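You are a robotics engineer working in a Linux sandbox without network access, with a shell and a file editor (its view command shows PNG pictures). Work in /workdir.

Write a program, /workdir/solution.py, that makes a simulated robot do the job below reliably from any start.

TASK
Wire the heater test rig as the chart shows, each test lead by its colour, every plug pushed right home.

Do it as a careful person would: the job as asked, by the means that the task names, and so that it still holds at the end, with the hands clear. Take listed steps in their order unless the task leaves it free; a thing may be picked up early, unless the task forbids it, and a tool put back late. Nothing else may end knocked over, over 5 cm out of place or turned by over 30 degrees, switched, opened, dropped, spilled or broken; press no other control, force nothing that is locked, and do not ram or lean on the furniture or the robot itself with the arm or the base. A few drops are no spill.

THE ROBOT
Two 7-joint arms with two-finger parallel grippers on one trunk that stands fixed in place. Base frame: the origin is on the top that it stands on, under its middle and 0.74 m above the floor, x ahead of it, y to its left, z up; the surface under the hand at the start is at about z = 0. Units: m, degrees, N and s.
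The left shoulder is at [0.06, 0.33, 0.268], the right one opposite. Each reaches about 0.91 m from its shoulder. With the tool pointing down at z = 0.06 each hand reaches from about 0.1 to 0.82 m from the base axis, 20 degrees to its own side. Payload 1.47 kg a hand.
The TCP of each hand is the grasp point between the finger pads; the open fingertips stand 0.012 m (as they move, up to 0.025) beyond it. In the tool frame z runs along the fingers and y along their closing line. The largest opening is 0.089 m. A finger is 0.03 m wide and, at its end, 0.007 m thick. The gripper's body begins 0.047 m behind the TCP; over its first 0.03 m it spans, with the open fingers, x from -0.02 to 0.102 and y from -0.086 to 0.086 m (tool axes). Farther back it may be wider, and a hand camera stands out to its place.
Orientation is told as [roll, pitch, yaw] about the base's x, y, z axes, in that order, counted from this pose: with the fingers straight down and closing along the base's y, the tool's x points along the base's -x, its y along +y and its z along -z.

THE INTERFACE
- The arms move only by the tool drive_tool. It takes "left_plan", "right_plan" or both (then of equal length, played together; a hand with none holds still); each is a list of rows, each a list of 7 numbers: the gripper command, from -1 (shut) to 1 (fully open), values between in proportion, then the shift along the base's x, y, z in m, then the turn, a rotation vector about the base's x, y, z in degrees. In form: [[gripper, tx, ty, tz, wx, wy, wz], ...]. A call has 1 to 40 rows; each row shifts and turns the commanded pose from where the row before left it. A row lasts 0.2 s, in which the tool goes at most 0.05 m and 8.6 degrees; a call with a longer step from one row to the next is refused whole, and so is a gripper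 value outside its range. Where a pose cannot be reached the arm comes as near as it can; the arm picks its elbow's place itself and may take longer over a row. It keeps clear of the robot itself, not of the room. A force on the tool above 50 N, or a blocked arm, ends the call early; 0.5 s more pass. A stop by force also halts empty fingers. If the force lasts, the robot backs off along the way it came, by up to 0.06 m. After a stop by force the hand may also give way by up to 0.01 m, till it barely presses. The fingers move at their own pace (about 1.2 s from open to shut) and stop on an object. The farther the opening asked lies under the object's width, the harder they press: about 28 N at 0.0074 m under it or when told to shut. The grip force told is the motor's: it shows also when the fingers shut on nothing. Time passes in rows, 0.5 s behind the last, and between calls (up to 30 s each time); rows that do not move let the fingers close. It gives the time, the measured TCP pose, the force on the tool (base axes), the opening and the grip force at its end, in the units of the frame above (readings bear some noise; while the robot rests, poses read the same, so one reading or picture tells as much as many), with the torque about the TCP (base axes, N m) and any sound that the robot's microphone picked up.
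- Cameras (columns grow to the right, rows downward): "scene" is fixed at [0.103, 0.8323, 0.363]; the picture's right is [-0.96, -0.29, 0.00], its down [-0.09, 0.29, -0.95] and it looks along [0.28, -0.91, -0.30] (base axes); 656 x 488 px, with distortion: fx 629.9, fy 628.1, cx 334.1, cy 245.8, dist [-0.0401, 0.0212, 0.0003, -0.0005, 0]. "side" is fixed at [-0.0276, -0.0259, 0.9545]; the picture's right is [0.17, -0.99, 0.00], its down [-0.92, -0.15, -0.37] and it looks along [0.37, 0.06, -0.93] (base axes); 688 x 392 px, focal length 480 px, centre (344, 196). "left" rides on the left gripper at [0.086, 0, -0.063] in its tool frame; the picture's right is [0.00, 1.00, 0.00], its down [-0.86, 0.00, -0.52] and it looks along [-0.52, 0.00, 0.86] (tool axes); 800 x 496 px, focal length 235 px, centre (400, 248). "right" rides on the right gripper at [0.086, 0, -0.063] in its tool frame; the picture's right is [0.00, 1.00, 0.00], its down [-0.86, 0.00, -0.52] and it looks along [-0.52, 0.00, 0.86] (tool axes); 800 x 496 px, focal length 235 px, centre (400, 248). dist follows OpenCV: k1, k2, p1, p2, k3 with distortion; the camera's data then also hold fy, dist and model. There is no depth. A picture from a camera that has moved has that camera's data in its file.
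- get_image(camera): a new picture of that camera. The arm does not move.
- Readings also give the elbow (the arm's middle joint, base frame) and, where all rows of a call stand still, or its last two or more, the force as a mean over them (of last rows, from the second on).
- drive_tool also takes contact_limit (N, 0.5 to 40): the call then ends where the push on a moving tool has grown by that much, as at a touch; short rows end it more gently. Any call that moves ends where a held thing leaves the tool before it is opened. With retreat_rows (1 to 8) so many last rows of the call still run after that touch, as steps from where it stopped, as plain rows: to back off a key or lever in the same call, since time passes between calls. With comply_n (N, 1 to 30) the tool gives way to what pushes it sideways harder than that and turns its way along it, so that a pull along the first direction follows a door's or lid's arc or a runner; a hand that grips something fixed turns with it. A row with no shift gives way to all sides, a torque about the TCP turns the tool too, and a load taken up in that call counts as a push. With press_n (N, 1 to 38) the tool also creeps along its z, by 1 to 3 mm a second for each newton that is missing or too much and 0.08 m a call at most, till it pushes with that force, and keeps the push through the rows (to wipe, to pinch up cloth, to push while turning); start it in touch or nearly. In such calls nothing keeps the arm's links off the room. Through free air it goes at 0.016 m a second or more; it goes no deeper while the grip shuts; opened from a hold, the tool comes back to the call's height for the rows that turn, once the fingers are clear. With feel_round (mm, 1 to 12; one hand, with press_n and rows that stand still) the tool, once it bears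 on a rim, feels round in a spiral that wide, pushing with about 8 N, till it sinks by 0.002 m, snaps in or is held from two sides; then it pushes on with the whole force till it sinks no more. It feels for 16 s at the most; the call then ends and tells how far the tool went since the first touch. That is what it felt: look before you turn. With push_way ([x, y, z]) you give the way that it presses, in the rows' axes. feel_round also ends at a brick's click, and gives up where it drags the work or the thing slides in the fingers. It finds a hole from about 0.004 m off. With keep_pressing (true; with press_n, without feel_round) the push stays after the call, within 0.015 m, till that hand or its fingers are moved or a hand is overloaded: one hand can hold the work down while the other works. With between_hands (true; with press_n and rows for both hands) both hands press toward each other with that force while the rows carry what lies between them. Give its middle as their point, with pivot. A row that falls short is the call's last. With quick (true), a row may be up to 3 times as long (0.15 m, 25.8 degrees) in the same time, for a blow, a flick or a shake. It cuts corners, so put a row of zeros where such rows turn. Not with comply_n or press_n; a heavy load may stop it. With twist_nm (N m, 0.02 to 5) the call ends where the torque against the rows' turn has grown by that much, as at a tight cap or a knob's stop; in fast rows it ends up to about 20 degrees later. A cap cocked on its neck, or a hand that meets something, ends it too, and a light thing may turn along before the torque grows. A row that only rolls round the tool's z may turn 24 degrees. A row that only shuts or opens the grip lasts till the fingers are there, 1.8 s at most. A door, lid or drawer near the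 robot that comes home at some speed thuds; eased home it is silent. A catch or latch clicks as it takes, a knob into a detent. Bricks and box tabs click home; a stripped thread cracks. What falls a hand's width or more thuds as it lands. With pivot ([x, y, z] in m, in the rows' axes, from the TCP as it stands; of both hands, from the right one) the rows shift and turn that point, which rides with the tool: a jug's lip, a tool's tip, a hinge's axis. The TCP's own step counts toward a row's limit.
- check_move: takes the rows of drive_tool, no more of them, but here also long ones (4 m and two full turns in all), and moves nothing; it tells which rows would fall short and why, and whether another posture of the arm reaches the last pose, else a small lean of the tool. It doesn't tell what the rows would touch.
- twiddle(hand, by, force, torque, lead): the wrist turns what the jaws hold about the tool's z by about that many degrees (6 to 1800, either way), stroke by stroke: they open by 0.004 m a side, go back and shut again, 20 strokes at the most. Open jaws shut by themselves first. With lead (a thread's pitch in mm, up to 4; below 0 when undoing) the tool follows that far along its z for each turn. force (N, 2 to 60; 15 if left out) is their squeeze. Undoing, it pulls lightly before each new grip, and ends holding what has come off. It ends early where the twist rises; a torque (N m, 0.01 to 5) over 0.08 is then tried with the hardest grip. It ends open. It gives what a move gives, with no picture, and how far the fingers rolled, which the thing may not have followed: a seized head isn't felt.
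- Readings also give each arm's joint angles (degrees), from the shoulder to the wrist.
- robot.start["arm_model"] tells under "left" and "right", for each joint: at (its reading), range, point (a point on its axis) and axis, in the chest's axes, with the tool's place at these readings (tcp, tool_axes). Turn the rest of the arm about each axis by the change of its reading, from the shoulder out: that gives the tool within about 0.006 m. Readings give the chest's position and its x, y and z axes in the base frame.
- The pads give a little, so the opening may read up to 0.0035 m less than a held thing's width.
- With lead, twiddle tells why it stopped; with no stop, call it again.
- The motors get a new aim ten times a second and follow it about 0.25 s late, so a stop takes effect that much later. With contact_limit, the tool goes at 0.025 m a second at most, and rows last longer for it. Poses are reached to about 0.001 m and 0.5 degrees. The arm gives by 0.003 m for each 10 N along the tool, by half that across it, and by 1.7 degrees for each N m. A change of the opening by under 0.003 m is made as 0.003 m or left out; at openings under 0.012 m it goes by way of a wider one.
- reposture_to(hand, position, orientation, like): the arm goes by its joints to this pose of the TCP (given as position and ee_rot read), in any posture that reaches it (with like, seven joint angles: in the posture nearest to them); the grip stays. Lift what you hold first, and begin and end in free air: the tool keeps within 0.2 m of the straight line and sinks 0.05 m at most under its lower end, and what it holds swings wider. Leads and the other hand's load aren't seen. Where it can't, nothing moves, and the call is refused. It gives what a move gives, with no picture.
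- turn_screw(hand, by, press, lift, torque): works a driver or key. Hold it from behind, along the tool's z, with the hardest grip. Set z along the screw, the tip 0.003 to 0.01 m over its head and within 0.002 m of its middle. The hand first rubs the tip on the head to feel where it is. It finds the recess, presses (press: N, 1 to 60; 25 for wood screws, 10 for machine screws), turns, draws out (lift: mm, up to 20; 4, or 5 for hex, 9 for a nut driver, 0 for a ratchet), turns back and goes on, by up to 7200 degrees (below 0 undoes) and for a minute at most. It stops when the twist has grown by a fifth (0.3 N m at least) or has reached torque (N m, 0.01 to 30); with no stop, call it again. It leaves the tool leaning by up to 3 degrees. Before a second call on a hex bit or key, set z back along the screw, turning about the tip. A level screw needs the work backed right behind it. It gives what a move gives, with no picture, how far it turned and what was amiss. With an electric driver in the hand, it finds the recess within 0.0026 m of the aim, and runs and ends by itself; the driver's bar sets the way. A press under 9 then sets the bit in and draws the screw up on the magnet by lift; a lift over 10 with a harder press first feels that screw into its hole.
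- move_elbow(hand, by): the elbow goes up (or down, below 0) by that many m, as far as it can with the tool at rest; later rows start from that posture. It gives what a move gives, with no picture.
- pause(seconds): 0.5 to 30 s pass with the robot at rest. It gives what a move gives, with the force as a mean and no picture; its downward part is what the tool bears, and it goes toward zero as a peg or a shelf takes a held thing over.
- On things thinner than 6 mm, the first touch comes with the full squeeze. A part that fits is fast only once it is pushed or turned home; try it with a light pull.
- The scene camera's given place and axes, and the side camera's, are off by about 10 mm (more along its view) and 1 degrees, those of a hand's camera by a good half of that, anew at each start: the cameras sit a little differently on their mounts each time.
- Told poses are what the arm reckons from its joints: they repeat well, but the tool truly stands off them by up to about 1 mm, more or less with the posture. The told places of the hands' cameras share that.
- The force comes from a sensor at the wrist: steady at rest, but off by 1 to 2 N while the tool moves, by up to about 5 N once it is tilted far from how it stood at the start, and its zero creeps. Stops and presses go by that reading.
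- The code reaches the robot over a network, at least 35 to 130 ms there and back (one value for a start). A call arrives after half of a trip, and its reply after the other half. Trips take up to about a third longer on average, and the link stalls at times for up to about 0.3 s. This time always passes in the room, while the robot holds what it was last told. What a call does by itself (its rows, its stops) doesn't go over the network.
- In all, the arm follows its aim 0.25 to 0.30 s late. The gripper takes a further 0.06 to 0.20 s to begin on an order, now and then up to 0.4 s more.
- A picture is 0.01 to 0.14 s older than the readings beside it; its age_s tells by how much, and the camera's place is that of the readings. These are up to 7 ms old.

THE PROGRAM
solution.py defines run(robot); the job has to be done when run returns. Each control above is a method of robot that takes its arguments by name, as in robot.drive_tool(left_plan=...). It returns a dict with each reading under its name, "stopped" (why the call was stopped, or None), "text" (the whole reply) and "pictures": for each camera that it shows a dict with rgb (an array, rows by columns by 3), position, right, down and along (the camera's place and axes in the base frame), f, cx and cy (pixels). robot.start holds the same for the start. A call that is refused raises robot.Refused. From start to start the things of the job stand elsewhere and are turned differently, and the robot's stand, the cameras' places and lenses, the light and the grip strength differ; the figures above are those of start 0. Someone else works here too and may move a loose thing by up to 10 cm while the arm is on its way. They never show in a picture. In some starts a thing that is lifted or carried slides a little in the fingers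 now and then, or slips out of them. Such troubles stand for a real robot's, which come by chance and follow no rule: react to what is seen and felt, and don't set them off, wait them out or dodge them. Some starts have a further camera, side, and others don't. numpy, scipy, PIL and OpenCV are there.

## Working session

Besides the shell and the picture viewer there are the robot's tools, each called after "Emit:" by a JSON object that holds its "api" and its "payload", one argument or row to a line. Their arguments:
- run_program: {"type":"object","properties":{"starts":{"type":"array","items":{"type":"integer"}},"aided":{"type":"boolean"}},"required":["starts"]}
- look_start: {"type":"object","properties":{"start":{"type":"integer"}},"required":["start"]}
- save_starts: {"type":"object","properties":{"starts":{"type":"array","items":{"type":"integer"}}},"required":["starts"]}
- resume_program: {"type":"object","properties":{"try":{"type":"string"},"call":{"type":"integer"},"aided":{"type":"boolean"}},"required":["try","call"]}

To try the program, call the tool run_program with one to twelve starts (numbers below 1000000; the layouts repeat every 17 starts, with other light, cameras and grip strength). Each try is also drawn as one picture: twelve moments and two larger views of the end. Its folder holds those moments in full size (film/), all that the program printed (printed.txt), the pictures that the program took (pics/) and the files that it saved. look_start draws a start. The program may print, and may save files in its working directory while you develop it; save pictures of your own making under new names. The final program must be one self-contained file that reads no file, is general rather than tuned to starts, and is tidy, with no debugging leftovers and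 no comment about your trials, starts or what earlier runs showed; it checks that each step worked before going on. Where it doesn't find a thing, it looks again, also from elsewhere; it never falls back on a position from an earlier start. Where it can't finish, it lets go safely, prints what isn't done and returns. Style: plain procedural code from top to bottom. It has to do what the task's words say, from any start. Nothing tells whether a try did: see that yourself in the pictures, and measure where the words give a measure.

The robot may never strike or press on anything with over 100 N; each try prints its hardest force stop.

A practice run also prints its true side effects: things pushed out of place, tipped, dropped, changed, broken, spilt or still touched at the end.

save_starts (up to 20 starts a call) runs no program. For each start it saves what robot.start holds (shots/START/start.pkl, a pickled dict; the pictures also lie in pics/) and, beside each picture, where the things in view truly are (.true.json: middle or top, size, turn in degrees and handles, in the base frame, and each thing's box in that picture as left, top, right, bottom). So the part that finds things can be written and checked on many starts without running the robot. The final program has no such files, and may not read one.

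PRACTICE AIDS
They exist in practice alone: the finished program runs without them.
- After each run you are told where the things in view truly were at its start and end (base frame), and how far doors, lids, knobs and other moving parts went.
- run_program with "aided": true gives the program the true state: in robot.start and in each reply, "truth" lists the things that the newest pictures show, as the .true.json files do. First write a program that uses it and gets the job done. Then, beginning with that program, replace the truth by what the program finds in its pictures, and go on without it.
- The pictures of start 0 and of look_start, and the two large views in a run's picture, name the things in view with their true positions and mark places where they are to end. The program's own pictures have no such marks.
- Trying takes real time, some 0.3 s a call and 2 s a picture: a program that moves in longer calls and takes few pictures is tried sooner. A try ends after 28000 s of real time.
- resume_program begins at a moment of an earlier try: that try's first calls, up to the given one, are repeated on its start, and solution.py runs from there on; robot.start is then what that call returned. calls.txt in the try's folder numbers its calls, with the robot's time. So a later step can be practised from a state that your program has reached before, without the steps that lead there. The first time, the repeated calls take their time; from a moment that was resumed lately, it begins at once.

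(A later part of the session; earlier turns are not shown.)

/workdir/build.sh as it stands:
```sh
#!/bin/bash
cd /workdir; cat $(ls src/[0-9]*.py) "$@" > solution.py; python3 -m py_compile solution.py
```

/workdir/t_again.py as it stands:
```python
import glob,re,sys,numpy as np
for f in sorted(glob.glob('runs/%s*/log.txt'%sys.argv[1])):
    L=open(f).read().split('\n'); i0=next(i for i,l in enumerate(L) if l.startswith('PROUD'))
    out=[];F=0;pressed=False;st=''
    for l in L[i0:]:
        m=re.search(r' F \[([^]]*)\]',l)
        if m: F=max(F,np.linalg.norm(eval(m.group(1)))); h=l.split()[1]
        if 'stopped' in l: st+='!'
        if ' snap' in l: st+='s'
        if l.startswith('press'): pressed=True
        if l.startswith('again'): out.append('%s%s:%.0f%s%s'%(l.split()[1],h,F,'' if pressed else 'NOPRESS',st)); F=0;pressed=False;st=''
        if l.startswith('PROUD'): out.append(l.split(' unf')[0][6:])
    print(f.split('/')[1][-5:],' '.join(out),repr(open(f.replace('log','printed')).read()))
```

Emit:
{"api": "run_program", "payload": {
  "starts": [10225,10209,10210,10211,10212,10213,10214,10215,10216]
}}

```text
start 10225: the program ran to its end; ended at 1556 s after 864 calls; force stops 0; side effects: none; picture: runs/050_start10225/film.png
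truly, at the start (base frame, m): white test lead middle [0.269, -0.18, 0.003]; white banana plug middle [0.298, 0.007, 0.006], turned 126.0 degrees; white banana plug middle [0.232, -0.365, 0.006], turned 171.0 degrees; brown test lead middle [0.231, -0.138, 0.003]; brown banana plug middle [0.263, 0.048, 0.006], turned -6.0 degrees; brown banana plug middle [0.202, -0.325, 0.006], turned 30.0 degrees; blue test lead middle [0.191, -0.156, 0.003]; blue banana plug middle [0.23, 0.029, 0.006], turned 36.0 degrees; blue banana plug middle [0.151, -0.341, 0.006], turned 127.0 degrees; yellow test lead middle [0.169, 0.038, 0.003]; yellow banana plug middle [0.183, 0.227, 0.006], turned 153.0 degrees; yellow banana plug middle [0.156, -0.15, 0.006], turned 21.0 degrees; red test lead middle [0.257, -0.04, 0.003]; red banana plug middle [0.271, 0.147, 0.006], turned 1.0 degrees; red banana plug middle [0.259, -0.227, 0.01], turned 174.0 degrees; wiring chart middle [0.523, -0.131, 0.133], turned -100.0 degrees
truly, at the end (base frame, m): white test lead middle [0.224, -0.081, 0.016]; white banana plug middle [0.288, -0.202, 0.032], turned 80.0 degrees; white banana plug middle [0.327, 0.016, 0.032], turned 80.0 degrees; brown test lead middle [0.224, 0.009, 0.015]; brown banana plug middle [0.311, -0.072, 0.032], turned -101.0 degrees; brown banana plug middle [0.335, 0.064, 0.032], turned 120.0 degrees; blue test lead middle [0.24, 0.041, 0.021]; blue banana plug middle [0.342, 0.105, 0.032], turned -78.0 degrees; blue banana plug middle [0.319, -0.025, 0.032], turned 79.0 degrees; yellow test lead middle [0.191, -0.201, 0.016]; yellow banana plug middle [0.295, -0.161, 0.032], turned 80.0 degrees; yellow banana plug middle [0.272, -0.291, 0.032], turned 79.0 degrees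; red test lead middle [0.195, -0.162, 0.014]; red banana plug middle [0.279, -0.249, 0.032], turned 108.0 degrees; red banana plug middle [0.303, -0.113, 0.032], turned 120.0 degrees

start 10209: the program ran to its end; ended at 1640 s after 864 calls; force stops 0; side effects: none; picture: runs/050_start10209/film.png
truly, at the start (base frame, m): white test lead middle [0.316, -0.168, 0.004]; white banana plug middle [0.317, 0.02, 0.006], turned 176.0 degrees; white banana plug middle [0.334, -0.357, 0.006], turned 3.0 degrees; brown test lead middle [0.335, -0.101, 0.007]; brown banana plug middle [0.35, 0.086, 0.006], turned 4.0 degrees; brown banana plug middle [0.302, -0.286, 0.006], turned 176.0 degrees; blue test lead middle [0.291, -0.078, 0.003]; blue banana plug middle [0.305, 0.11, 0.006], turned 36.0 degrees; blue banana plug middle [0.276, -0.267, 0.006], turned 142.0 degrees; yellow test lead middle [0.189, -0.043, 0.003]; yellow banana plug middle [0.153, 0.142, 0.006], turned 170.0 degrees; yellow banana plug middle [0.226, -0.229, 0.006], turned 36.0 degrees; red test lead middle [0.164, -0.149, 0.003]; red banana plug middle [0.109, 0.031, 0.006], turned 64.0 degrees; red banana plug middle [0.188, -0.335, 0.006], turned 80.0 degrees; wiring chart middle [0.596, -0.102, 0.133], turned -89.0 degrees
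truly, at the end (base frame, m): white test lead middle [0.291, -0.107, 0.014]; white banana plug middle [0.372, 0.006, 0.032], turned 71.0 degrees; white banana plug middle [0.378, -0.216, 0.032], turned 91.0 degrees; brown test lead middle [0.275, -0.019, 0.014]; brown banana plug middle [0.371, 0.054, 0.032], turned -88.0 degrees; brown banana plug middle [0.375, -0.084, 0.032], turned -89.0 degrees; blue test lead middle [0.273, 0.027, 0.015]; blue banana plug middle [0.373, -0.036, 0.032], turned 147.0 degrees; blue banana plug middle [0.37, 0.096, 0.032], turned 112.0 degrees; yellow test lead middle [0.279, -0.243, 0.015]; yellow banana plug middle [0.38, -0.306, 0.032], turned -69.0 degrees; yellow banana plug middle [0.377, -0.174, 0.032], turned 9.0 degrees; red test lead middle [0.279, -0.196, 0.017]; red banana plug middle [0.379, -0.264, 0.032], turned -85.0 degrees; red banana plug middle [0.376, -0.126, 0.032], turned 132.0 degrees

start 10210: the program ran to its end; ended at 1469 s after 785 calls; force stops 0; side effects: none; picture: runs/050_start10210/film.png
truly, at the start (base frame, m): white test lead middle [0.334, -0.008, 0.003]; white banana plug middle [0.384, 0.174, 0.006], turned 17.0 degrees; white banana plug middle [0.284, -0.191, 0.006], turned 72.0 degrees; brown test lead middle [0.282, -0.049, 0.003]; brown banana plug middle [0.355, 0.125, 0.006], turned 81.0 degrees; brown banana plug middle [0.228, -0.229, 0.006], turned 13.0 degrees; blue test lead middle [0.295, 0.063, 0.003]; blue banana plug middle [0.351, 0.244, 0.006], turned 40.0 degrees; blue banana plug middle [0.238, -0.117, 0.006], turned 108.0 degrees; yellow test lead middle [0.214, -0.029, 0.003]; yellow banana plug middle [0.267, 0.152, 0.006], turned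 141.0 degrees; yellow banana plug middle [0.162, -0.211, 0.006], turned 9.0 degrees; red test lead middle [0.231, 0.094, 0.003]; red banana plug middle [0.297, 0.271, 0.006], turned 3.0 degrees; red banana plug middle [0.164, -0.082, 0.006], turned 128.0 degrees; knurled nut middle [0.401, 0.5, 0.091], turned -104.0 degrees
truly, at the end (base frame, m): white test lead middle [0.294, 0.036, 0.014]; white banana plug middle [0.348, -0.092, 0.032], turned -95.0 degrees; white banana plug middle [0.403, 0.123, 0.032], turned 84.0 degrees; brown test lead middle [0.3, 0.126, 0.016]; brown banana plug middle [0.381, 0.036, 0.032], turned -125.0 degrees; brown banana plug middle [0.415, 0.169, 0.032], turned 88.0 degrees; blue test lead middle [0.313, 0.173, 0.016]; blue banana plug middle [0.426, 0.21, 0.032], turned 13.0 degrees; blue banana plug middle [0.393, 0.082, 0.032], turned 39.0 degrees; yellow test lead middle [0.246, -0.091, 0.016]; yellow banana plug middle [0.326, -0.179, 0.032], turned -105.0 degrees; yellow banana plug middle [0.359, -0.051, 0.032], turned -105.0 degrees; red test lead middle [0.258, -0.051, 0.015]; red banana plug middle [0.336, -0.139, 0.032], turned 97.0 degrees; red banana plug middle [0.37, -0.005, 0.032], turned -155.0 degrees

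start 10211: the program ran to its end; ended at 1394 s after 748 calls; force stops 0; side effects: none; picture: runs/050_start10211/film.png
truly, at the start (base frame, m): white test lead middle [0.343, 0.036, 0.003]; white banana plug middle [0.346, 0.225, 0.006], turned 22.0 degrees; white banana plug middle [0.339, -0.153, 0.006], turned 121.0 degrees; brown test lead middle [0.299, 0.055, 0.003]; brown banana plug middle [0.299, 0.245, 0.006], turned 140.0 degrees; brown banana plug middle [0.302, -0.134, 0.006], turned 47.0 degrees; blue test lead middle [0.309, 0.156, 0.003]; blue banana plug middle [0.307, 0.345, 0.006], turned 61.0 degrees; blue banana plug middle [0.308, -0.033, 0.006], turned 137.0 degrees; yellow test lead middle [0.254, 0.038, 0.003]; yellow banana plug middle [0.245, 0.226, 0.006], turned 161.0 degrees; yellow banana plug middle [0.265, -0.151, 0.006], turned 28.0 degrees; red test lead middle [0.163, 0.111, 0.003]; red banana plug middle [0.147, 0.299, 0.006], turned 28.0 degrees; red banana plug middle [0.177, -0.078, 0.006], turned 153.0 degrees; scrap tray middle [0.389, 0.411, 0.013], turned -92.0 degrees
truly, at the end (base frame, m): white test lead middle [0.284, 0.049, 0.015]; white banana plug middle [0.373, 0.157, 0.032], turned 53.0 degrees; white banana plug middle [0.365, -0.065, 0.032], turned -161.0 degrees; brown test lead middle [0.272, 0.14, 0.017]; brown banana plug middle [0.37, 0.067, 0.032], turned -128.0 degrees; brown banana plug middle [0.375, 0.205, 0.032], turned 106.0 degrees; blue test lead middle [0.274, 0.183, 0.016]; blue banana plug middle [0.377, 0.247, 0.032], turned -87.0 degrees; blue banana plug middle [0.372, 0.115, 0.032], turned -29.0 degrees; yellow test lead middle [0.267, -0.089, 0.015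]; yellow banana plug middle [0.367, -0.023, 0.032], turned -17.0 degrees; yellow banana plug middle [0.362, -0.155, 0.032], turned -97.0 degrees; red test lead middle [0.266, -0.041, 0.017]; red banana plug middle [0.368, 0.025, 0.032], turned 60.0 degrees; red banana plug middle [0.363, -0.113, 0.032], turned 87.0 degrees

start 10212: the program ran to its end; ended at 1566 s after 784 calls; force stops 0; side effects: none; picture: runs/050_start10212/film.png
truly, at the start (base frame, m): white test lead middle [0.312, -0.1, 0.003]; white banana plug middle [0.322, 0.086, 0.006], turned -82.0 degrees; white banana plug middle [0.274, -0.285, 0.006], turned 123.0 degrees; brown test lead middle [0.288, -0.017, 0.003]; brown banana plug middle [0.324, 0.164, 0.006], turned -11.0 degrees; brown banana plug middle [0.27, -0.205, 0.006], turned -7.0 degrees; blue test lead middle [0.303, -0.019, 0.006]; blue banana plug middle [0.373, 0.157, 0.006], turned 159.0 degrees; blue banana plug middle [0.236, -0.196, 0.006], turned -23.0 degrees; yellow test lead middle [0.222, -0.026, 0.003]; yellow banana plug middle [0.25, 0.161, 0.006], turned 149.0 degrees; yellow banana plug middle [0.195, -0.213, 0.006], turned 17.0 degrees; red test lead middle [0.174, -0.046, 0.003]; red banana plug middle [0.211, 0.14, 0.006], turned 12.0 degrees; red banana plug middle [0.135, -0.231, 0.006], turned 137.0 degrees; scrap tray middle [0.433, 0.323, 0.013], turned -99.0 degrees
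truly, at the end (base frame, m): white test lead middle [0.287, -0.025, 0.018]; white banana plug middle [0.355, -0.146, 0.032], turned -44.0 degrees; white banana plug middle [0.389, 0.073, 0.032], turned 90.0 degrees; brown test lead middle [0.286, 0.069, 0.018]; brown banana plug middle [0.375, -0.016, 0.032], turned 142.0 degrees; brown banana plug middle [0.396, 0.121, 0.032], turned 91.0 degrees; blue test lead middle [0.295, 0.11, 0.014]; blue banana plug middle [0.382, 0.032, 0.032], turned 81.0 degrees; blue banana plug middle [0.402, 0.162, 0.032], turned 81.0 degrees; yellow test lead middle [0.255, -0.156, 0.015]; yellow banana plug middle [0.362, -0.105, 0.032], turned -79.0 degrees; yellow banana plug middle [0.342, -0.235, 0.032], turned 82.0 degrees; red test lead middle [0.261, -0.111, 0.018]; red banana plug middle [0.348, -0.194, 0.032], turned -176.0 degrees; red banana plug middle [0.369, -0.057, 0.032], turned 100.0 degrees

start 10213: the program ran to its end; ended at 1501 s after 796 calls; force stops 0; side effects: none; picture: runs/050_start10213/film.png
truly, at the start (base frame, m): white test lead middle [0.301, -0.124, 0.003]; white banana plug middle [0.321, 0.064, 0.006], turned 17.0 degrees; white banana plug middle [0.278, -0.311, 0.006], turned 115.0 degrees; brown test lead middle [0.293, 0.004, 0.003]; brown banana plug middle [0.335, 0.188, 0.006], turned 137.0 degrees; brown banana plug middle [0.252, -0.181, 0.006], turned 7.0 degrees; blue test lead middle [0.252, -0.068, 0.003]; blue banana plug middle [0.294, 0.116, 0.006], turned 35.0 degrees; blue banana plug middle [0.208, -0.252, 0.006], turned 125.0 degrees; yellow test lead middle [0.198, 0.042, 0.003]; yellow banana plug middle [0.285, 0.206, 0.006], turned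 166.0 degrees; yellow banana plug middle [0.099, -0.118, 0.006], turned 85.0 degrees; red test lead middle [0.206, -0.042, 0.004]; red banana plug middle [0.197, 0.141, 0.006], turned -71.0 degrees; red banana plug middle [0.138, -0.212, 0.006], turned 129.0 degrees; wiring chart middle [0.573, -0.095, 0.133], turned -104.0 degrees
truly, at the end (base frame, m): white test lead middle [0.277, -0.021, 0.015]; white banana plug middle [0.333, -0.15, 0.032], turned -96.0 degrees; white banana plug middle [0.386, 0.066, 0.032], turned 115.0 degrees; brown test lead middle [0.283, 0.069, 0.019]; brown banana plug middle [0.364, -0.022, 0.032], turned -129.0 degrees; brown banana plug middle [0.397, 0.112, 0.032], turned 113.0 degrees; blue test lead middle [0.294, 0.113, 0.017]; blue banana plug middle [0.407, 0.153, 0.032], turned -99.0 degrees; blue banana plug middle [0.376, 0.025, 0.032], turned -104.0 degrees; yellow test lead middle [0.23, -0.157, 0.014]; yellow banana plug middle [0.311, -0.237, 0.032], turned -124.0 degrees; yellow banana plug middle [0.343, -0.109, 0.032], turned 137.0 degrees; red test lead middle [0.242, -0.106, 0.018]; red banana plug middle [0.321, -0.196, 0.032], turned -104.0 degrees; red banana plug middle [0.354, -0.062, 0.032], turned 109.0 degrees

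start 10214: the program ran to its end; ended at 1744 s after 910 calls; force stops 0; side effects: none; picture: runs/050_start10214/film.png
truly, at the start (base frame, m): white test lead middle [0.346, 0.012, 0.004]; white banana plug middle [0.308, 0.196, 0.006], turned 10.0 degrees; white banana plug middle [0.401, -0.169, 0.006], turned -77.0 degrees; brown test lead middle [0.364, -0.074, 0.003]; brown banana plug middle [0.336, 0.11, 0.006], turned -165.0 degrees; brown banana plug middle [0.365, -0.262, 0.006], turned 16.0 degrees; blue test lead middle [0.277, -0.057, 0.003]; blue banana plug middle [0.264, 0.132, 0.006], turned 61.0 degrees; blue banana plug middle [0.291, -0.245, 0.006], turned 129.0 degrees; yellow test lead middle [0.251, 0.089, 0.003]; yellow banana plug middle [0.263, 0.278, 0.006], turned 153.0 degrees; yellow banana plug middle [0.241, -0.1, 0.006], turned 23.0 degrees; red test lead middle [0.205, -0.072, 0.003]; red banana plug middle [0.163, 0.112, 0.006], turned 36.0 degrees; red banana plug middle [0.244, -0.257, 0.006], turned 161.0 degrees; wiring chart middle [0.595, 0.005, 0.133], turned -82.0 degrees
truly, at the end (base frame, m): white test lead middle [0.294, -0.038, 0.014]; white banana plug middle [0.392, -0.135, 0.032], turned 97.0 degrees; white banana plug middle [0.362, 0.085, 0.032], turned 134.0 degrees; brown test lead middle [0.268, 0.068, 0.019]; brown banana plug middle [0.375, -0.004, 0.032], turned 89.0 degrees; brown banana plug middle [0.356, 0.133, 0.032], turned -82.0 degrees; blue test lead middle [0.262, 0.105, 0.016]; blue banana plug middle [0.368, 0.043, 0.032], turned 98.0 degrees; blue banana plug middle [0.35, 0.174, 0.032], turned 98.0 degrees; yellow test lead middle [0.298, -0.172,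 0.015]; yellow banana plug middle [0.387, -0.093, 0.032], turned -48.0 degrees; yellow banana plug middle [0.405, -0.224, 0.032], turned 89.0 degrees; red test lead middle [0.292, -0.128, 0.017]; red banana plug middle [0.399, -0.182, 0.032], turned -75.0 degrees; red banana plug middle [0.38, -0.046, 0.032], turned -175.0 degrees

start 10215: the program ran to its end; ended at 1689 s after 830 calls; force stops 1, the hardest at 60 N; side effects: none; picture: runs/050_start10215/film.png
truly, at the start (base frame, m): white test lead middle [0.472, -0.319, 0.003]; white banana plug middle [0.383, -0.153, 0.006], turned 51.0 degrees; white banana plug middle [0.561, -0.486, 0.006], turned 150.0 degrees; brown test lead middle [0.359, -0.225, 0.003]; brown banana plug middle [0.271, -0.057, 0.006], turned 178.0 degrees; brown banana plug middle [0.448, -0.392, 0.006], turned 48.0 degrees; blue test lead middle [0.425, -0.399, 0.003]; blue banana plug middle [0.325, -0.239, 0.006], turned 71.0 degrees; blue banana plug middle [0.528, -0.557, 0.006], turned 159.0 degrees; yellow test lead middle [0.316, -0.254, 0.003]; yellow banana plug middle [0.223, -0.09, 0.006], turned -178.0 degrees; yellow banana plug middle [0.412, -0.418, 0.006], turned 64.0 degrees; red test lead middle [0.379, -0.467, 0.003]; red banana plug middle [0.276, -0.309, 0.006], turned 56.0 degrees; red banana plug middle [0.482, -0.626, 0.006], turned -179.0 degrees; wiring chart middle [0.657, -0.148, 0.133], turned -59.0 degrees
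truly, at the end (base frame, m): white test lead middle [0.396, -0.306, 0.014]; white banana plug middle [0.411, -0.166, 0.032], turned -4.0 degrees; white banana plug middle [0.526, -0.356, 0.032], turned 122.0 degrees; brown test lead middle [0.334, -0.227, 0.014]; brown banana plug middle [0.386, -0.125, 0.032], turned -56.0 degrees; brown banana plug middle [0.458, -0.243, 0.032], turned -77.0 degrees; blue test lead middle [0.318, -0.204, 0.017]; blue banana plug middle [0.433, -0.202, 0.032], turned -59.0 degrees; blue banana plug middle [0.365, -0.089, 0.032], turned -119.0 degrees; yellow test lead middle [0.45, -0.425, 0.016]; yellow banana plug middle [0.572, -0.433, 0.032], turned 121.0 degrees; yellow banana plug middle [0.504, -0.32, 0.032], turned 121.0 degrees; red test lead middle [0.43, -0.388, 0.015]; red banana plug middle [0.551, -0.397, 0.032], turned 122.0 degrees; red banana plug middle [0.479, -0.279, 0.032], turned 127.0 degrees

start 10216: the program ran to its end; ended at 1501 s after 782 calls; force stops 0; side effects: none; picture: runs/050_start10216/film.png
truly, at the start (base frame, m): white test lead middle [0.361, 0.062, 0.003]; white banana plug middle [0.365, 0.251, 0.006], turned 22.0 degrees; white banana plug middle [0.357, -0.127, 0.006], turned 121.0 degrees; brown test lead middle [0.328, 0.077, 0.003]; brown banana plug middle [0.333, 0.266, 0.006], turned 148.0 degrees; brown banana plug middle [0.324, -0.112, 0.006], turned 18.0 degrees; blue test lead middle [0.395, -0.073, 0.003]; blue banana plug middle [0.379, 0.115, 0.006], turned 51.0 degrees; blue banana plug middle [0.409, -0.262, 0.006], turned 152.0 degrees; yellow test lead middle [0.255, 0.124, 0.003]; yellow banana plug middle [0.255, 0.313, 0.006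], turned 158.0 degrees; yellow banana plug middle [0.257, -0.065, 0.006], turned 26.0 degrees; red test lead middle [0.172, 0.065, 0.003]; red banana plug middle [0.203, 0.251, 0.006], turned 14.0 degrees; red banana plug middle [0.139, -0.121, 0.006], turned 139.0 degrees; wiring chart middle [0.617, 0.064, 0.133], turned -90.0 degrees
truly, at the end (base frame, m): white test lead middle [0.315, 0.041, 0.014]; white banana plug middle [0.397, -0.07, 0.032], turned -115.0 degrees; white banana plug middle [0.401, 0.151, 0.032], turned 98.0 degrees; brown test lead middle [0.303, 0.132, 0.015]; brown banana plug middle [0.402, 0.2, 0.032], turned -91.0 degrees; brown banana plug middle [0.399, 0.062, 0.032], turned -90.0 degrees; blue test lead middle [0.308, 0.197, 0.016]; blue banana plug middle [0.4, 0.11, 0.032], turned -91.0 degrees; blue banana plug middle [0.402, 0.241, 0.032], turned -91.0 degrees; yellow test lead middle [0.299, -0.093, 0.015]; yellow banana plug middle [0.398, -0.028, 0.032], turned -59.0 degrees; yellow banana plug middle [0.396, -0.16, 0.032], turned 94.0 degrees; red test lead middle [0.299, -0.048, 0.016]; red banana plug middle [0.396, -0.119, 0.032], turned -168.0 degrees; red banana plug middle [0.399, 0.02, 0.032], turned 155.0 degrees
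```

```bash
cd /workdir && ./build.sh; python3 t_again.py 050
```

```text
10209 [3] 0l:37 1l:34 2l:32 3l:34 4l:31 5l:32 6l:30 7l:32 8l:34 9r:34 [6] 6r:32 [] ''
10210 [] 0l:34 1l:31 2l:31 3l:31 4l:32 5l:32 6l:34 7l:31 8l:31 9l:33 [] ''
10211 [] 0l:30 1l:32 2l:35 3l:34 4l:32 5l:30 6l:33 7l:32 8l:33 9l:29 [] ''
10212 [] 0l:33 1l:32 2l:33 3l:34 4l:31 5l:34 6l:32 7l:31 8l:31 9l:33 [] ''
10213 [7] 0l:31 1l:31 2l:31 3l:31 4l:35 5l:34 6l:33 7l:33 8l:31 9l:34 [] ''
10214 [3] 0l:38 1l:33 2l:32 3l:34 4l:32 5l:32 6l:34 7l:31 8l:35 9l:33 [] ''
10215 [] 0r:35 1r:23! 2r:37 3l:33 4l:33 5r:32 6r:33 7r:32 8r:34 9r:32 [] ''
10216 [] 0l:31 1l:32 2l:33 3l:34 4l:33 5l:31 6l:32 7l:31 8l:31 9l:30 [] ''
10225 [0, 3, 6] 0l:30 1l:35 2l:36 3l:32 4l:33 5l:32 6l:32 7l:32 8l:31 9l:30 [] ''
```

```bash
cd /workdir && awk '/^again 0/{p=1} /^again 1/{p=0} p' runs/050_start10215/log.txt | cut -c1-250; echo; awk '/^PROUD/{p=1} /^again 0/{exit} p' runs/050_start10215/log.txt | tail -9| cut -c1-170; grep -c "stopped.*\(above\|blocked\)" runs/050*/log.txt runs/049*/log.txt | tr '\n' ' '
```

```text
again 0
   1265.0 r 3 [0.3355, -0.1071, 0.1698] [0.0, -0.4, 31.1] F [0.2, -0.2, -0.1] gap 0.0193 el [0.03, -0.36, 0.56] q [44, -18, -5, 146, -2, 52, -170]   
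   1266.3 r 0 [0.3561, -0.1439, 0.1702] [0.0, 0.1, 31.2] F [-0.2, -0.3, 0.1] gap 0.0193 el [0.05, -0.4, 0.56] q [60, -21, -26, 146, -12, 54, -170] reposture  
   1267.5 r 3 [0.3559, -0.1427, 0.1193] [0.0, -0.3, 31.2] F [-0.1, -0.4, 0.1] gap 0.07 el [0.07, -0.37, 0.56] q [60, -15, -28, 150, -10, 43, -171]   
   1269.1 r 1 [0.356, -0.1427, 0.1198] [0.0, -0.3, 31.2] F [0.1, -0.1, 0.3] gap 0.0193 el [0.07, -0.37, 0.56] q [60, -15, -28, 150, -10, 43, -171]   
   1270.5 r 4 [0.356, -0.1428, 0.0701] [0.1, -0.3, 31.2] F [0.7, 0.1, -0.1] gap 0.0193 el [0.09, -0.33, 0.56] q [61, -6, -30, 153, -6, 32, -175]   
   1272.5 r 7 [0.3561, -0.1424, 0.0508] [0.1, -0.3, 31.2] F [0.2, -0.2, 0.5] gap 0.0193 el [0.1, -0.32, 0.56] q [81, -3, -50, 154, -4, 28, -176] {'contact_limit': 5.0}  
   1273.4 r 1 [0.3561, -0.1425, 0.0508] [0.1, -0.3, 31.2] F [0.3, -0.3, 0.4] gap 0.0193 el [0.1, -0.32, 0.56] q [81, -3, -49, 154, -4, 28, -176]   
   1274.2 r 1 [0.3531, -0.1443, 0.0506] [0.0, -0.3, 31.2] F [0.5, -0.1, 0.4] gap 0.0193 el [0.1, -0.32, 0.56] q [81, -4, -49, 154, -6, 28, -175]   
   1275.7 r 1 [0.3533, -0.1442, 0.0507] [0.0, -0.3, 31.2] F [0.7, 0.2, 0.1] gap 0.0067 el [0.1, -0.32, 0.56] q [81, -4, -49, 154, -6, 28, -175]   
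   1276.7 r 2 [0.3536, -0.144, 0.0501] [-0.2, 0.5, 31.1] F [-5.0, -4.7, 3.3] gap 0.0067 el [0.1, -0.32, 0.56] q [81, -3, -49, 154, -5, 29, -175]   
   1277.7 r 2 [0.3539, -0.1441, 0.05] [0.0, 0.5, 31.1] F [-4.6, -4.0, 1.8] gap 0.0067 el [0.1, -0.32, 0.56] q [81, -3, -49, 154, -4, 29, -176]   
   1278.7 r 2 [0.354, -0.1445, 0.0498] [0.0, 0.2, 31.2] F [-8.8, -4.5, 2.0] gap 0.0067 el [0.1, -0.32, 0.56] q [81, -3, -49, 154, -5, 28, -176]   
   1279.8 r 2 [0.354, -0.1444, 0.0498] [-0.2, 0.3, 31.1] F [-12.4, -8.4, 3.4] gap 0.0067 el [0.1, -0.32, 0.56] q [81, -3, -49, 154, -5, 29, -175]   
   1282.4 r 10 [0.3541, -0.1446, 0.0497] [-0.1, 0.0, 31.1] F [-12.4, -8.6, 3.7] gap 0.0067 el [0.1, -0.32, 0.56] q [81, -3, -49, 154, -5, 28, -175]   
   1285.0 r 10 [0.3546, -0.1442, 0.0496] [-0.2, 0.5, 31.1] F [-18.8, -12.0, 6.4] gap 0.0067 el [0.11, -0.32, 0.56] q [94, -3, -63, 153, -6, 29, -174]   
   1287.6 r 10 [0.3549, -0.1442, 0.0505] [-0.2, -0.1, 31.1] F [-14.1, -8.8, -0.4] gap 0.0067 el [0.11, -0.32, 0.56] q [93, -4, -62, 154, -8, 28, -173]   
   1290.3 r 10 [0.356, -0.1436, 0.05] [-0.2, 0.2, 31.2] F [-18.0, -10.6, 0.7] gap 0.0073 el [0.11, -0.32, 0.56] q [94, -3, -63, 153, -6, 29, -174]   
   1292.9 r 10 [0.3583, -0.1422, 0.0495] [-0.2, 0.2, 31.2] F [-15.1, -9.2, -4.2] gap 0.0076 el [0.11, -0.32, 0.56] q [103, -3, -72, 153, -7, 29, -174]   
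   1295.5 r 10 [0.3583, -0.1424, 0.0487] [-0.2, 0.2, 31.2] F [-18.8, -11.2, 1.8] gap 0.0076 el [0.11, -0.32, 0.56] q [104, -3, -72, 153, -6, 28, -175]   
   1297.7 r 10 [0.3583, -0.1425, 0.0484] [-0.2, 0.1, 31.4] F [-1.2, -1.0, 1.0] gap 0.0076 el [0.11, -0.32, 0.56] q [108, -3, -76, 153, -8, 28, -174]   stopped in row 9 (right hand): the force on the tool passed its limit at 60 N (the readings are fro
   1298.5 r 1 [0.3577, -0.1419, 0.0496] [-0.2, 0.1, 31.1] F [0.1, -1.8, 0.3] gap 0.0076 el [0.11, -0.32, 0.56] q [107, -4, -76, 153, -9, 29, -172]   
press 30.0 False
   1299.8 r 1 [0.3584, -0.1407, 0.0502] [-0.1, 0.1, 31.0] F [0.1, -0.2, 0.3] gap 0.0193 el [0.11, -0.32, 0.56] q [107, -4, -76, 153, -9, 29, -172]   
   1301.0 r 3 [0.3579, -0.1413, 0.1053] [-0.1, 0.0, 31.0] F [0.4, 0.1, 0.2] gap 0.0193 el [0.11, -0.41, 0.55] q [91, -20, -60, 150, -26, 44, -159]   

   1249.2 r 10 [0.334, -0.1077, 0.0507] [-0.1, 0.2, 31.2] F [-21.7, -12.4, 1.9] gap 0.0067 el [0.1, -0.3, 0.56] q [45, -1, -6, 153, 0, 29, -172]   
   1251.9 r 10 [0.336, -0.1068, 0.0504] [-0.1, 0.3, 31.2] F [-21.5, -13.1, 0.8] gap 0.0073 el [0.1, -0.3, 0.56] q [45, -1, -6, 152, 0, 29, -172]   
   1254.5 r 10 [0.3364, -0.1065, 0.0502] [-0.2, 0.0, 31.3] F [-24.0, -16.4, 3.1] gap 0.0076 el [0.1, -0.3, 0.56] q [45, -1, -6, 152, -1, 28, -172]   
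   1257.1 r 10 [0.3365, -0.1065, 0.0503] [-0.1, 0.2, 31.4] F [-24.6, -14.5, 0.9] gap 0.0076 el [0.1, -0.3, 0.56] q [45, -1, -6, 152, 0, 29, -172]   
   1259.8 r 10 [0.3367, -0.1063, 0.0503] [-0.2, 0.5, 31.4] F [-30.1, -18.1, 5.0] gap 0.0076 el [0.1, -0.3, 0.56] q [45, 0, -6, 152, 0, 29, -172]   
   1261.4 r 5 [0.3363, -0.1064, 0.0505] [0.0, -0.3, 31.2] F [3.2, 0.1, 0.3] gap 0.0076 el [0.1, -0.3, 0.56] q [45, -1, -6, 153, 0, 28, -172]   
press 30.0 False
   1262.6 r 1 [0.3356, -0.1069, 0.0504] [0.0, -0.3, 31.2] F [0.4, 0.0, 0.2] gap 0.0193 el [0.1, -0.3, 0.56] q [45, -1, -6, 153, 0, 28, -172]   
   1263.8 r 3 [0.3356, -0.1072, 0.1048] [0.0, -0.4, 31.2] F [0.1, -0.1, 0.1] gap 0.0193 el [0.06, -0.34, 0.57] q [44, -10, -6, 151, -2, 39, -171]   
runs/050_start10209/log.txt:0 runs/050_start10210/log.txt:0 runs/050_start10211/log.txt:0 runs/050_start10212/log.txt:0 runs/050_start10213/log.txt:0 runs/050_start10214/log.txt:0 runs/050_start10215/log.txt:0 runs/050_start10216/log.txt:0 runs/050_start10225/log.txt:0 runs/049_start10200/log.txt:1 runs/049_start10201/log.txt:2 runs/049_start10202/log.txt:0 runs/049_start10203/log.txt:0 runs/049_start10204/log.txt:0 runs/049_start10205/log.txt:1 runs/049_start10206/log.txt:0 runs/049_start10207/log.txt:1 runs/049_start10208/log.txt:0 
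```

```bash
cd /workdir && ./build.sh && python3 lint.py && cp solution.py final_v10.py && rm -rf src_v10 && cp -r src src_v10 && md5sum solution.py && grep -nE "open\(|note\(|truth|print\(" solution.py; diff final_v9.py solution.py | grep '^>' | cut -c3- | sed -n '1,200p' | grep -E '"""|#'
```

```text
unused top {'run'}
blank runs 0 lines 1455
110d6a82a7f8d6139ab6a99118c35def  solution.py
1415:            print(f"Not done: the {colour} plug {state} socket {socket + 1} from the left.")
1449:            print(f"Nothing is wired: {trouble}.")
1453:        print(f"The wiring was broken off, as the robot refused a move: {refusal}")
    """How far behind its place a seated plug's tail seems to end, at a dark line between two corners."""
    A plug can snap in and yet stop a little short; it then stands out from its neighbours by more than the slack."""
    """Pushes home a plug that is in its socket but may stand out, with whichever hand gets there."""
    """The sockets whose plug isn't known to be right home."""
    """Prints each plug that isn't known to be right home."""
        "home": set(),                           # those of them whose plug has snapped in
        "proud": set(),                          # those of them whose plug was seen to stand out
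```

Emit:
{"api": "run_program", "payload": {
  "starts": [11900,11901,11902,11903,11904,11905,11906,11907,11908]
}}

```text
start 11900: the program ran to its end; ended at 1002 s after 489 calls; force stops 0; side effects: none; picture: runs/051_start11900/film.png
truly, at the start (base frame, m): white test lead middle [0.363, 0.032, 0.003]; white banana plug middle [0.396, 0.218, 0.006], turned 13.0 degrees; white banana plug middle [0.329, -0.154, 0.006], turned 112.0 degrees; brown test lead middle [0.318, 0.034, 0.003]; brown banana plug middle [0.344, 0.221, 0.006], turned 145.0 degrees; brown banana plug middle [0.294, -0.154, 0.006], turned 10.0 degrees; blue test lead middle [0.328, -0.048, 0.003]; blue banana plug middle [0.353, 0.139, 0.006], turned 41.0 degrees; blue banana plug middle [0.302, -0.236, 0.006], turned 131.0 degrees; yellow test lead middle [0.287, 0.139, 0.003]; yellow banana plug middle [0.323, 0.325, 0.006], turned 147.0 degrees; yellow banana plug middle [0.253, -0.046, 0.006], turned 15.0 degrees; red test lead middle [0.178, 0.103, 0.003]; red banana plug middle [0.215, 0.288, 0.006], turned 12.0 degrees; red banana plug middle [0.139, -0.082, 0.006], turned 137.0 degrees; wiring chart middle [0.608, -0.023, 0.133], turned -96.0 degrees
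truly, at the end (base frame, m): white test lead middle [0.307, 0.026, 0.019]; white banana plug middle [0.378, -0.094, 0.032], turned 68.0 degrees; white banana plug middle [0.407, 0.126, 0.032], turned 82.0 degrees; brown test lead middle [0.305, 0.118, 0.018]; brown banana plug middle [0.395, 0.037, 0.032], turned 82.0 degrees; brown banana plug middle [0.413, 0.174, 0.032], turned 159.0 degrees; blue test lead middle [0.311, 0.162, 0.014]; blue banana plug middle [0.419, 0.215, 0.032], turned 47.0 degrees; blue banana plug middle [0.401, 0.084, 0.032], turned -144.0 degrees; yellow test lead middle [0.277, -0.105, 0.015]; yellow banana plug middle [0.383, -0.052, 0.032], turned 60.0 degrees; yellow banana plug middle [0.366, -0.183, 0.032], turned -152.0 degrees; red test lead middle [0.282, -0.061, 0.018]; red banana plug middle [0.39, -0.005, 0.032], turned 58.0 degrees; red banana plug middle [0.372, -0.142, 0.032], turned -106.0 degrees

start 11901: the program ran to its end; ended at 1075 s after 522 calls; force stops 0; side effects: none; picture: runs/051_start11901/film.png
truly, at the start (base frame, m): white test lead middle [0.326, -0.192, 0.003]; white banana plug middle [0.351, -0.005, 0.006], turned 15.0 degrees; white banana plug middle [0.3, -0.379, 0.006], turned 114.0 degrees; brown test lead middle [0.309, -0.086, 0.003]; brown banana plug middle [0.344, 0.099, 0.006], turned 139.0 degrees; brown banana plug middle [0.275, -0.272, 0.006], turned 9.0 degrees; blue test lead middle [0.245, -0.234, 0.003]; blue banana plug middle [0.281, -0.049, 0.006], turned 30.0 degrees; blue banana plug middle [0.208, -0.42, 0.006], turned 134.0 degrees; yellow test lead middle [0.212, -0.045, 0.003]; yellow banana plug middle [0.201, 0.143, 0.006], turned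 149.0 degrees; yellow banana plug middle [0.223, -0.234, 0.006], turned 9.0 degrees; red test lead middle [0.19, -0.046, 0.004]; red banana plug middle [0.247, 0.134, 0.006], turned 164.0 degrees; red banana plug middle [0.152, -0.23, 0.006], turned -5.0 degrees; wiring chart middle [0.594, -0.192, 0.133], turned -98.0 degrees
truly, at the end (base frame, m): white test lead middle [0.292, -0.151, 0.014]; white banana plug middle [0.391, -0.053, 0.032], turned 15.0 degrees; white banana plug middle [0.362, -0.273, 0.032], turned -106.0 degrees; brown test lead middle [0.289, -0.062, 0.016]; brown banana plug middle [0.379, -0.142, 0.032], turned 74.0 degrees; brown banana plug middle [0.398, -0.005, 0.032], turned 108.0 degrees; blue test lead middle [0.297, -0.018, 0.017]; blue banana plug middle [0.385, -0.094, 0.032], turned 61.0 degrees; blue banana plug middle [0.403, 0.037, 0.032], turned 67.0 degrees; yellow test lead middle [0.267, -0.305, 0.019]; yellow banana plug middle [0.367, -0.231, 0.032], turned 73.0 degrees; yellow banana plug middle [0.35, -0.362, 0.032], turned -155.0 degrees; red test lead middle [0.267, -0.24, 0.015]; red banana plug middle [0.355, -0.32, 0.032], turned 82.0 degrees; red banana plug middle [0.374, -0.184, 0.032], turned 83.0 degrees

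start 11902: the program ran to its end; ended at 1203 s after 616 calls; force stops 0; side effects: none; picture: runs/051_start11902/film.png
truly, at the start (base frame, m): white test lead middle [0.369, -0.088, 0.003]; white banana plug middle [0.325, 0.095, 0.006], turned 36.0 degrees; white banana plug middle [0.412, -0.273, 0.006], turned 135.0 degrees; brown test lead middle [0.322, 0.002, 0.003]; brown banana plug middle [0.302, 0.19, 0.006], turned 156.0 degrees; brown banana plug middle [0.344, -0.186, 0.006], turned 26.0 degrees; blue test lead middle [0.283, -0.018, 0.003]; blue banana plug middle [0.256, 0.169, 0.006], turned 56.0 degrees; blue banana plug middle [0.308, -0.206, 0.006], turned 146.0 degrees; yellow test lead middle [0.255, 0.095, 0.003]; yellow banana plug middle [0.231, 0.282, 0.006], turned 165.0 degrees; yellow banana plug middle [0.282, -0.093, 0.006], turned 33.0 degrees; red test lead middle [0.186, -0.091, 0.003]; red banana plug middle [0.184, 0.098, 0.006], turned 24.0 degrees; red banana plug middle [0.186, -0.28, 0.006], turned 149.0 degrees; wiring chart middle [0.612, 0.003, 0.133], turned -82.0 degrees
truly, at the end (base frame, m): white test lead middle [0.31, -0.001, 0.014]; white banana plug middle [0.41, -0.1, 0.032], turned 88.0 degrees; white banana plug middle [0.378, 0.12, 0.032], turned -128.0 degrees; brown test lead middle [0.283, 0.083, 0.016]; brown banana plug middle [0.391, 0.031, 0.032], turned -65.0 degrees; brown banana plug middle [0.372, 0.168, 0.032], turned -159.0 degrees; blue test lead middle [0.277, 0.13, 0.017]; blue banana plug middle [0.384, 0.079, 0.032], turned -100.0 degrees; blue banana plug middle [0.366, 0.209, 0.032], turned -107.0 degrees; yellow test lead middle [0.316, -0.14,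 0.015]; yellow banana plug middle [0.404, -0.058, 0.032], turned 42.0 degrees; yellow banana plug middle [0.422, -0.189, 0.032], turned -160.0 degrees; red test lead middle [0.309, -0.093, 0.017]; red banana plug middle [0.416, -0.147, 0.032], turned 75.0 degrees; red banana plug middle [0.397, -0.011, 0.032], turned 164.0 degrees

start 11903: the program ran to its end; ended at 1025 s after 519 calls; force stops 0; side effects: none; picture: runs/051_start11903/film.png
truly, at the start (base frame, m): white test lead middle [0.37, 0.047, 0.003]; white banana plug middle [0.359, 0.236, 0.006], turned 26.0 degrees; white banana plug middle [0.379, -0.142, 0.006], turned 125.0 degrees; brown test lead middle [0.322, -0.093, 0.003]; brown banana plug middle [0.312, 0.093, 0.006], turned 9.0 degrees; brown banana plug middle [0.339, -0.28, 0.006], turned 2.0 degrees; blue test lead middle [0.284, -0.079, 0.003]; blue banana plug middle [0.272, 0.11, 0.006], turned 45.0 degrees; blue banana plug middle [0.293, -0.267, 0.006], turned 148.0 degrees; yellow test lead middle [0.219, 0.041, 0.003]; yellow banana plug middle [0.168, 0.223, 0.006], turned 174.0 degrees; yellow banana plug middle [0.272, -0.141, 0.006], turned 41.0 degrees; red test lead middle [0.322, -0.007, 0.004]; red banana plug middle [0.331, 0.181, 0.006], turned 8.0 degrees; red banana plug middle [0.306, -0.196, 0.006], turned -169.0 degrees; wiring chart middle [0.614, 0.029, 0.133], turned -86.0 degrees
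truly, at the end (base frame, m): white test lead middle [0.314, -0.004, 0.014]; white banana plug middle [0.391, 0.112, 0.032], turned -17.0 degrees; white banana plug middle [0.405, -0.109, 0.032], turned 97.0 degrees; brown test lead middle [0.293, 0.086, 0.015]; brown banana plug middle [0.397, 0.023, 0.032], turned -50.0 degrees; brown banana plug middle [0.388, 0.16, 0.032], turned 158.0 degrees; blue test lead middle [0.292, 0.131, 0.015]; blue banana plug middle [0.394, 0.07, 0.032], turned 44.0 degrees; blue banana plug middle [0.386, 0.202, 0.032], turned 126.0 degrees; yellow test lead middle [0.307, -0.142, 0.017]; yellow banana plug middle [0.411, -0.199, 0.032], turned 93.0 degrees; yellow banana plug middle [0.403, -0.067, 0.032], turned 94.0 degrees; red test lead middle [0.305, -0.092, 0.015]; red banana plug middle [0.408, -0.157, 0.032], turned 82.0 degrees; red banana plug middle [0.4, -0.019, 0.032], turned -145.0 degrees

start 11904: the program ran to its end; ended at 951 s after 500 calls; force stops 0; side effects: none; picture: runs/051_start11904/film.png
truly, at the start (base frame, m): white test lead middle [0.294, -0.19, 0.003]; white banana plug middle [0.32, -0.004, 0.006], turned 3.0 degrees; white banana plug middle [0.286, -0.379, 0.006], turned 85.0 degrees; brown test lead middle [0.283, -0.077, 0.003]; brown banana plug middle [0.309, 0.11, 0.006], turned 106.0 degrees; brown banana plug middle [0.259, -0.265, 0.006], turned 10.0 degrees; blue test lead middle [0.243, -0.014, 0.003]; blue banana plug middle [0.282, 0.171, 0.006], turned 36.0 degrees; blue banana plug middle [0.203, -0.198, 0.006], turned 126.0 degrees; yellow test lead middle [0.187, -0.116, 0.003]; yellow banana plug middle [0.21, 0.072, 0.006], turned 151.0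 degrees; yellow banana plug middle [0.166, -0.304, 0.006], turned 19.0 degrees; red test lead middle [0.142, 0.016, 0.003]; red banana plug middle [0.13, 0.204, 0.006], turned 27.0 degrees; red banana plug middle [0.152, -0.173, 0.006], turned 152.0 degrees; wiring chart middle [0.56, -0.157, 0.133], turned -97.0 degrees
truly, at the end (base frame, m): white test lead middle [0.257, -0.102, 0.013]; white banana plug middle [0.326, -0.222, 0.032], turned 79.0 degrees; white banana plug middle [0.354, -0.002, 0.032], turned 95.0 degrees; brown test lead middle [0.252, -0.01, 0.015]; brown banana plug middle [0.343, -0.091, 0.032], turned 66.0 degrees; brown banana plug middle [0.36, 0.046, 0.032], turned 101.0 degrees; blue test lead middle [0.258, 0.037, 0.016]; blue banana plug middle [0.365, 0.087, 0.032], turned 61.0 degrees; blue banana plug middle [0.349, -0.044, 0.032], turned 82.0 degrees; yellow test lead middle [0.224, -0.234, 0.015]; yellow banana plug middle [0.315, -0.312, 0.032], turned 69.0 degrees; yellow banana plug middle [0.332, -0.18, 0.032], turned -146.0 degrees; red test lead middle [0.231, -0.189, 0.015]; red banana plug middle [0.337, -0.133, 0.032], turned 21.0 degrees; red banana plug middle [0.32, -0.27, 0.032], turned 104.0 degrees

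start 11905: the program ran to its end; ended at 982 s after 511 calls; force stops 0; side effects: none; picture: runs/051_start11905/film.png
truly, at the start (base frame, m): white test lead middle [0.353, 0.048, 0.003]; white banana plug middle [0.31, 0.232, 0.006], turned 36.0 degrees; white banana plug middle [0.396, -0.136, 0.006], turned 135.0 degrees; brown test lead middle [0.286, 0.03, 0.004]; brown banana plug middle [0.237, 0.211, 0.006], turned 179.0 degrees; brown banana plug middle [0.293, -0.157, 0.006], turned -15.0 degrees; blue test lead middle [0.336, -0.096, 0.003]; blue banana plug middle [0.253, 0.074, 0.006], turned 63.0 degrees; blue banana plug middle [0.417, -0.267, 0.006], turned 146.0 degrees; yellow test lead middle [0.229, -0.118, 0.003]; yellow banana plug middle [0.148, 0.052, 0.006], turned -156.0 degrees; yellow banana plug middle [0.312, -0.288, 0.006], turned 34.0 degrees; red test lead middle [0.191, 0.042, 0.004]; red banana plug middle [0.161, 0.229, 0.006], turned 24.0 degrees; red banana plug middle [0.215, -0.146, 0.006], turned -84.0 degrees; wiring chart middle [0.602, 0.041, 0.133], turned -76.0 degrees
truly, at the end (base frame, m): white test lead middle [0.308, -0.029, 0.014]; white banana plug middle [0.416, -0.117, 0.032], turned 102.0 degrees; white banana plug middle [0.364, 0.098, 0.032], turned 106.0 degrees; brown test lead middle [0.271, 0.057, 0.016]; brown banana plug middle [0.386, 0.011, 0.032], turned 70.0 degrees; brown banana plug middle [0.353, 0.145, 0.032], turned -90.0 degrees; blue test lead middle [0.264, 0.099, 0.016]; blue banana plug middle [0.374, 0.058, 0.032], turned 28.0 degrees; blue banana plug middle [0.342, 0.186, 0.032], turned 104.0 degrees; yellow test lead middle [0.327, -0.164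, 0.014]; yellow banana plug middle [0.406, -0.076, 0.032], turned -76.0 degrees; yellow banana plug middle [0.439, -0.205, 0.032], turned -104.0 degrees; red test lead middle [0.315, -0.121, 0.017]; red banana plug middle [0.396, -0.03, 0.032], turned -68.0 degrees; red banana plug middle [0.429, -0.164, 0.032], turned -148.0 degrees

start 11906: the program ran to its end; ended at 1125 s after 550 calls; force stops 0; side effects: none; picture: runs/051_start11906/film.png
truly, at the start (base frame, m): white test lead middle [0.33, -0.069, 0.003]; white banana plug middle [0.369, 0.115, 0.006], turned 3.0 degrees; white banana plug middle [0.312, -0.257, 0.006], turned 138.0 degrees; brown test lead middle [0.285, -0.135, 0.003]; brown banana plug middle [0.317, 0.051, 0.006], turned 154.0 degrees; brown banana plug middle [0.26, -0.322, 0.006], turned 22.0 degrees; blue test lead middle [0.234, -0.163, 0.003]; blue banana plug middle [0.276, 0.021, 0.006], turned 35.0 degrees; blue banana plug middle [0.189, -0.347, 0.006], turned 125.0 degrees; yellow test lead middle [0.242, 0.06, 0.003]; yellow banana plug middle [0.279, 0.246, 0.006], turned 147.0 degrees; yellow banana plug middle [0.207, -0.125, 0.006], turned 14.0 degrees; red test lead middle [0.134, -0.007, 0.003]; red banana plug middle [0.207, 0.168, 0.006], turned 0.0 degrees; red banana plug middle [0.059, -0.18, 0.006], turned 126.0 degrees; wiring chart middle [0.571, -0.117, 0.133], turned -104.0 degrees
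truly, at the end (base frame, m): white test lead middle [0.275, -0.045, 0.015]; white banana plug middle [0.332, -0.173, 0.032], turned 72.0 degrees; white banana plug middle [0.384, 0.043, 0.032], turned 77.0 degrees; brown test lead middle [0.284, 0.05, 0.014]; brown banana plug middle [0.363, -0.045, 0.032], turned -27.0 degrees; brown banana plug middle [0.395, 0.09, 0.032], turned -112.0 degrees; blue test lead middle [0.295, 0.091, 0.017]; blue banana plug middle [0.374, 0.002, 0.032], turned -79.0 degrees; blue banana plug middle [0.405, 0.13, 0.032], turned -104.0 degrees; yellow test lead middle [0.228, -0.178, 0.015]; yellow banana plug middle [0.31, -0.26, 0.032], turned 70.0 degrees; yellow banana plug middle [0.342, -0.132, 0.032], turned 76.0 degrees; red test lead middle [0.241, -0.13, 0.017]; red banana plug middle [0.32, -0.22, 0.032], turned -67.0 degrees; red banana plug middle [0.353, -0.085, 0.032], turned 134.0 degrees

start 11907: the program ran to its end; ended at 1045 s after 515 calls; force stops 0; side effects: none; picture: runs/051_start11907/film.png
truly, at the start (base frame, m): white test lead middle [0.365, -0.03, 0.003]; white banana plug middle [0.411, 0.153, 0.006], turned 9.0 degrees; white banana plug middle [0.317, -0.213, 0.006], turned 108.0 degrees; brown test lead middle [0.332, -0.017, 0.003]; brown banana plug middle [0.375, 0.167, 0.006], turned 134.0 degrees; brown banana plug middle [0.287, -0.201, 0.006], turned 12.0 degrees; blue test lead middle [0.284, -0.086, 0.003]; blue banana plug middle [0.3, 0.1, 0.006], turned 134.0 degrees; blue banana plug middle [0.233, -0.268, 0.006], turned 115.0 degrees; yellow test lead middle [0.232, 0.099, 0.003]; yellow banana plug middle [0.259, 0.286, 0.006], turned 150.0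 degrees; yellow banana plug middle [0.207, -0.088, 0.006], turned 17.0 degrees; red test lead middle [0.166, -0.029, 0.003]; red banana plug middle [0.223, 0.151, 0.006], turned 6.0 degrees; red banana plug middle [0.109, -0.209, 0.006], turned 131.0 degrees; wiring chart middle [0.611, -0.054, 0.133], turned -102.0 degrees
truly, at the end (base frame, m): white test lead middle [0.313, 0.008, 0.015]; white banana plug middle [0.419, 0.1, 0.032], turned 71.0 degrees; white banana plug middle [0.373, -0.117, 0.032], turned 85.0 degrees; brown test lead middle [0.32, 0.101, 0.015]; brown banana plug middle [0.429, 0.147, 0.032], turned 65.0 degrees; brown banana plug middle [0.4, 0.012, 0.032], turned -164.0 degrees; blue test lead middle [0.328, 0.146, 0.015]; blue banana plug middle [0.41, 0.059, 0.032], turned 52.0 degrees; blue banana plug middle [0.437, 0.188, 0.032], turned -126.0 degrees; yellow test lead middle [0.272, -0.12, 0.014]; yellow banana plug middle [0.382, -0.076, 0.032], turned -100.0 degrees; yellow banana plug middle [0.355, -0.205, 0.032], turned -174.0 degrees; red test lead middle [0.281, -0.077, 0.018]; red banana plug middle [0.363, -0.164, 0.032], turned 64.0 degrees; red banana plug middle [0.392, -0.029, 0.032], turned 32.0 degrees

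start 11908: the program ran to its end; ended at 1066 s after 564 calls; force stops 0; side effects: none; picture: runs/051_start11908/film.png
truly, at the start (base frame, m): white test lead middle [0.269, -0.179, 0.003]; white banana plug middle [0.298, 0.007, 0.006], turned 126.0 degrees; white banana plug middle [0.232, -0.365, 0.006], turned 171.0 degrees; brown test lead middle [0.231, -0.138, 0.003]; brown banana plug middle [0.263, 0.048, 0.006], turned -6.0 degrees; brown banana plug middle [0.202, -0.325, 0.006], turned 30.0 degrees; blue test lead middle [0.191, -0.156, 0.003]; blue banana plug middle [0.23, 0.029, 0.006], turned 36.0 degrees; blue banana plug middle [0.151, -0.341, 0.006], turned 127.0 degrees; yellow test lead middle [0.169, 0.038, 0.003]; yellow banana plug middle [0.183, 0.227, 0.006], turned 153.0 degrees; yellow banana plug middle [0.156, -0.15, 0.006], turned 21.0 degrees; red test lead middle [0.257, -0.04, 0.003]; red banana plug middle [0.271, 0.147, 0.006], turned 1.0 degrees; red banana plug middle [0.259, -0.227, 0.01], turned 174.0 degrees; wiring chart middle [0.523, -0.131, 0.133], turned -100.0 degrees
truly, at the end (base frame, m): white test lead middle [0.226, -0.076, 0.013]; white banana plug middle [0.288, -0.202, 0.032], turned 79.0 degrees; white banana plug middle [0.327, 0.017, 0.032], turned -155.0 degrees; brown test lead middle [0.224, 0.011, 0.015]; brown banana plug middle [0.311, -0.072, 0.032], turned 60.0 degrees; brown banana plug middle [0.335, 0.064, 0.032], turned -123.0 degrees; blue test lead middle [0.286, 0.042, 0.021]; blue banana plug middle [0.342, 0.105, 0.032], turned -121.0 degrees; blue banana plug middle [0.319, -0.025, 0.032], turned -96.0 degrees; yellow test lead middle [0.184, -0.21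, 0.017]; yellow banana plug middle [0.272, -0.291, 0.032], turned 80.0 degrees; yellow banana plug middle [0.295, -0.161, 0.032], turned 80.0 degrees; red test lead middle [0.197, -0.159, 0.014]; red banana plug middle [0.279, -0.249, 0.032], turned 59.0 degrees; red banana plug middle [0.303, -0.113, 0.032], turned 138.0 degrees
```

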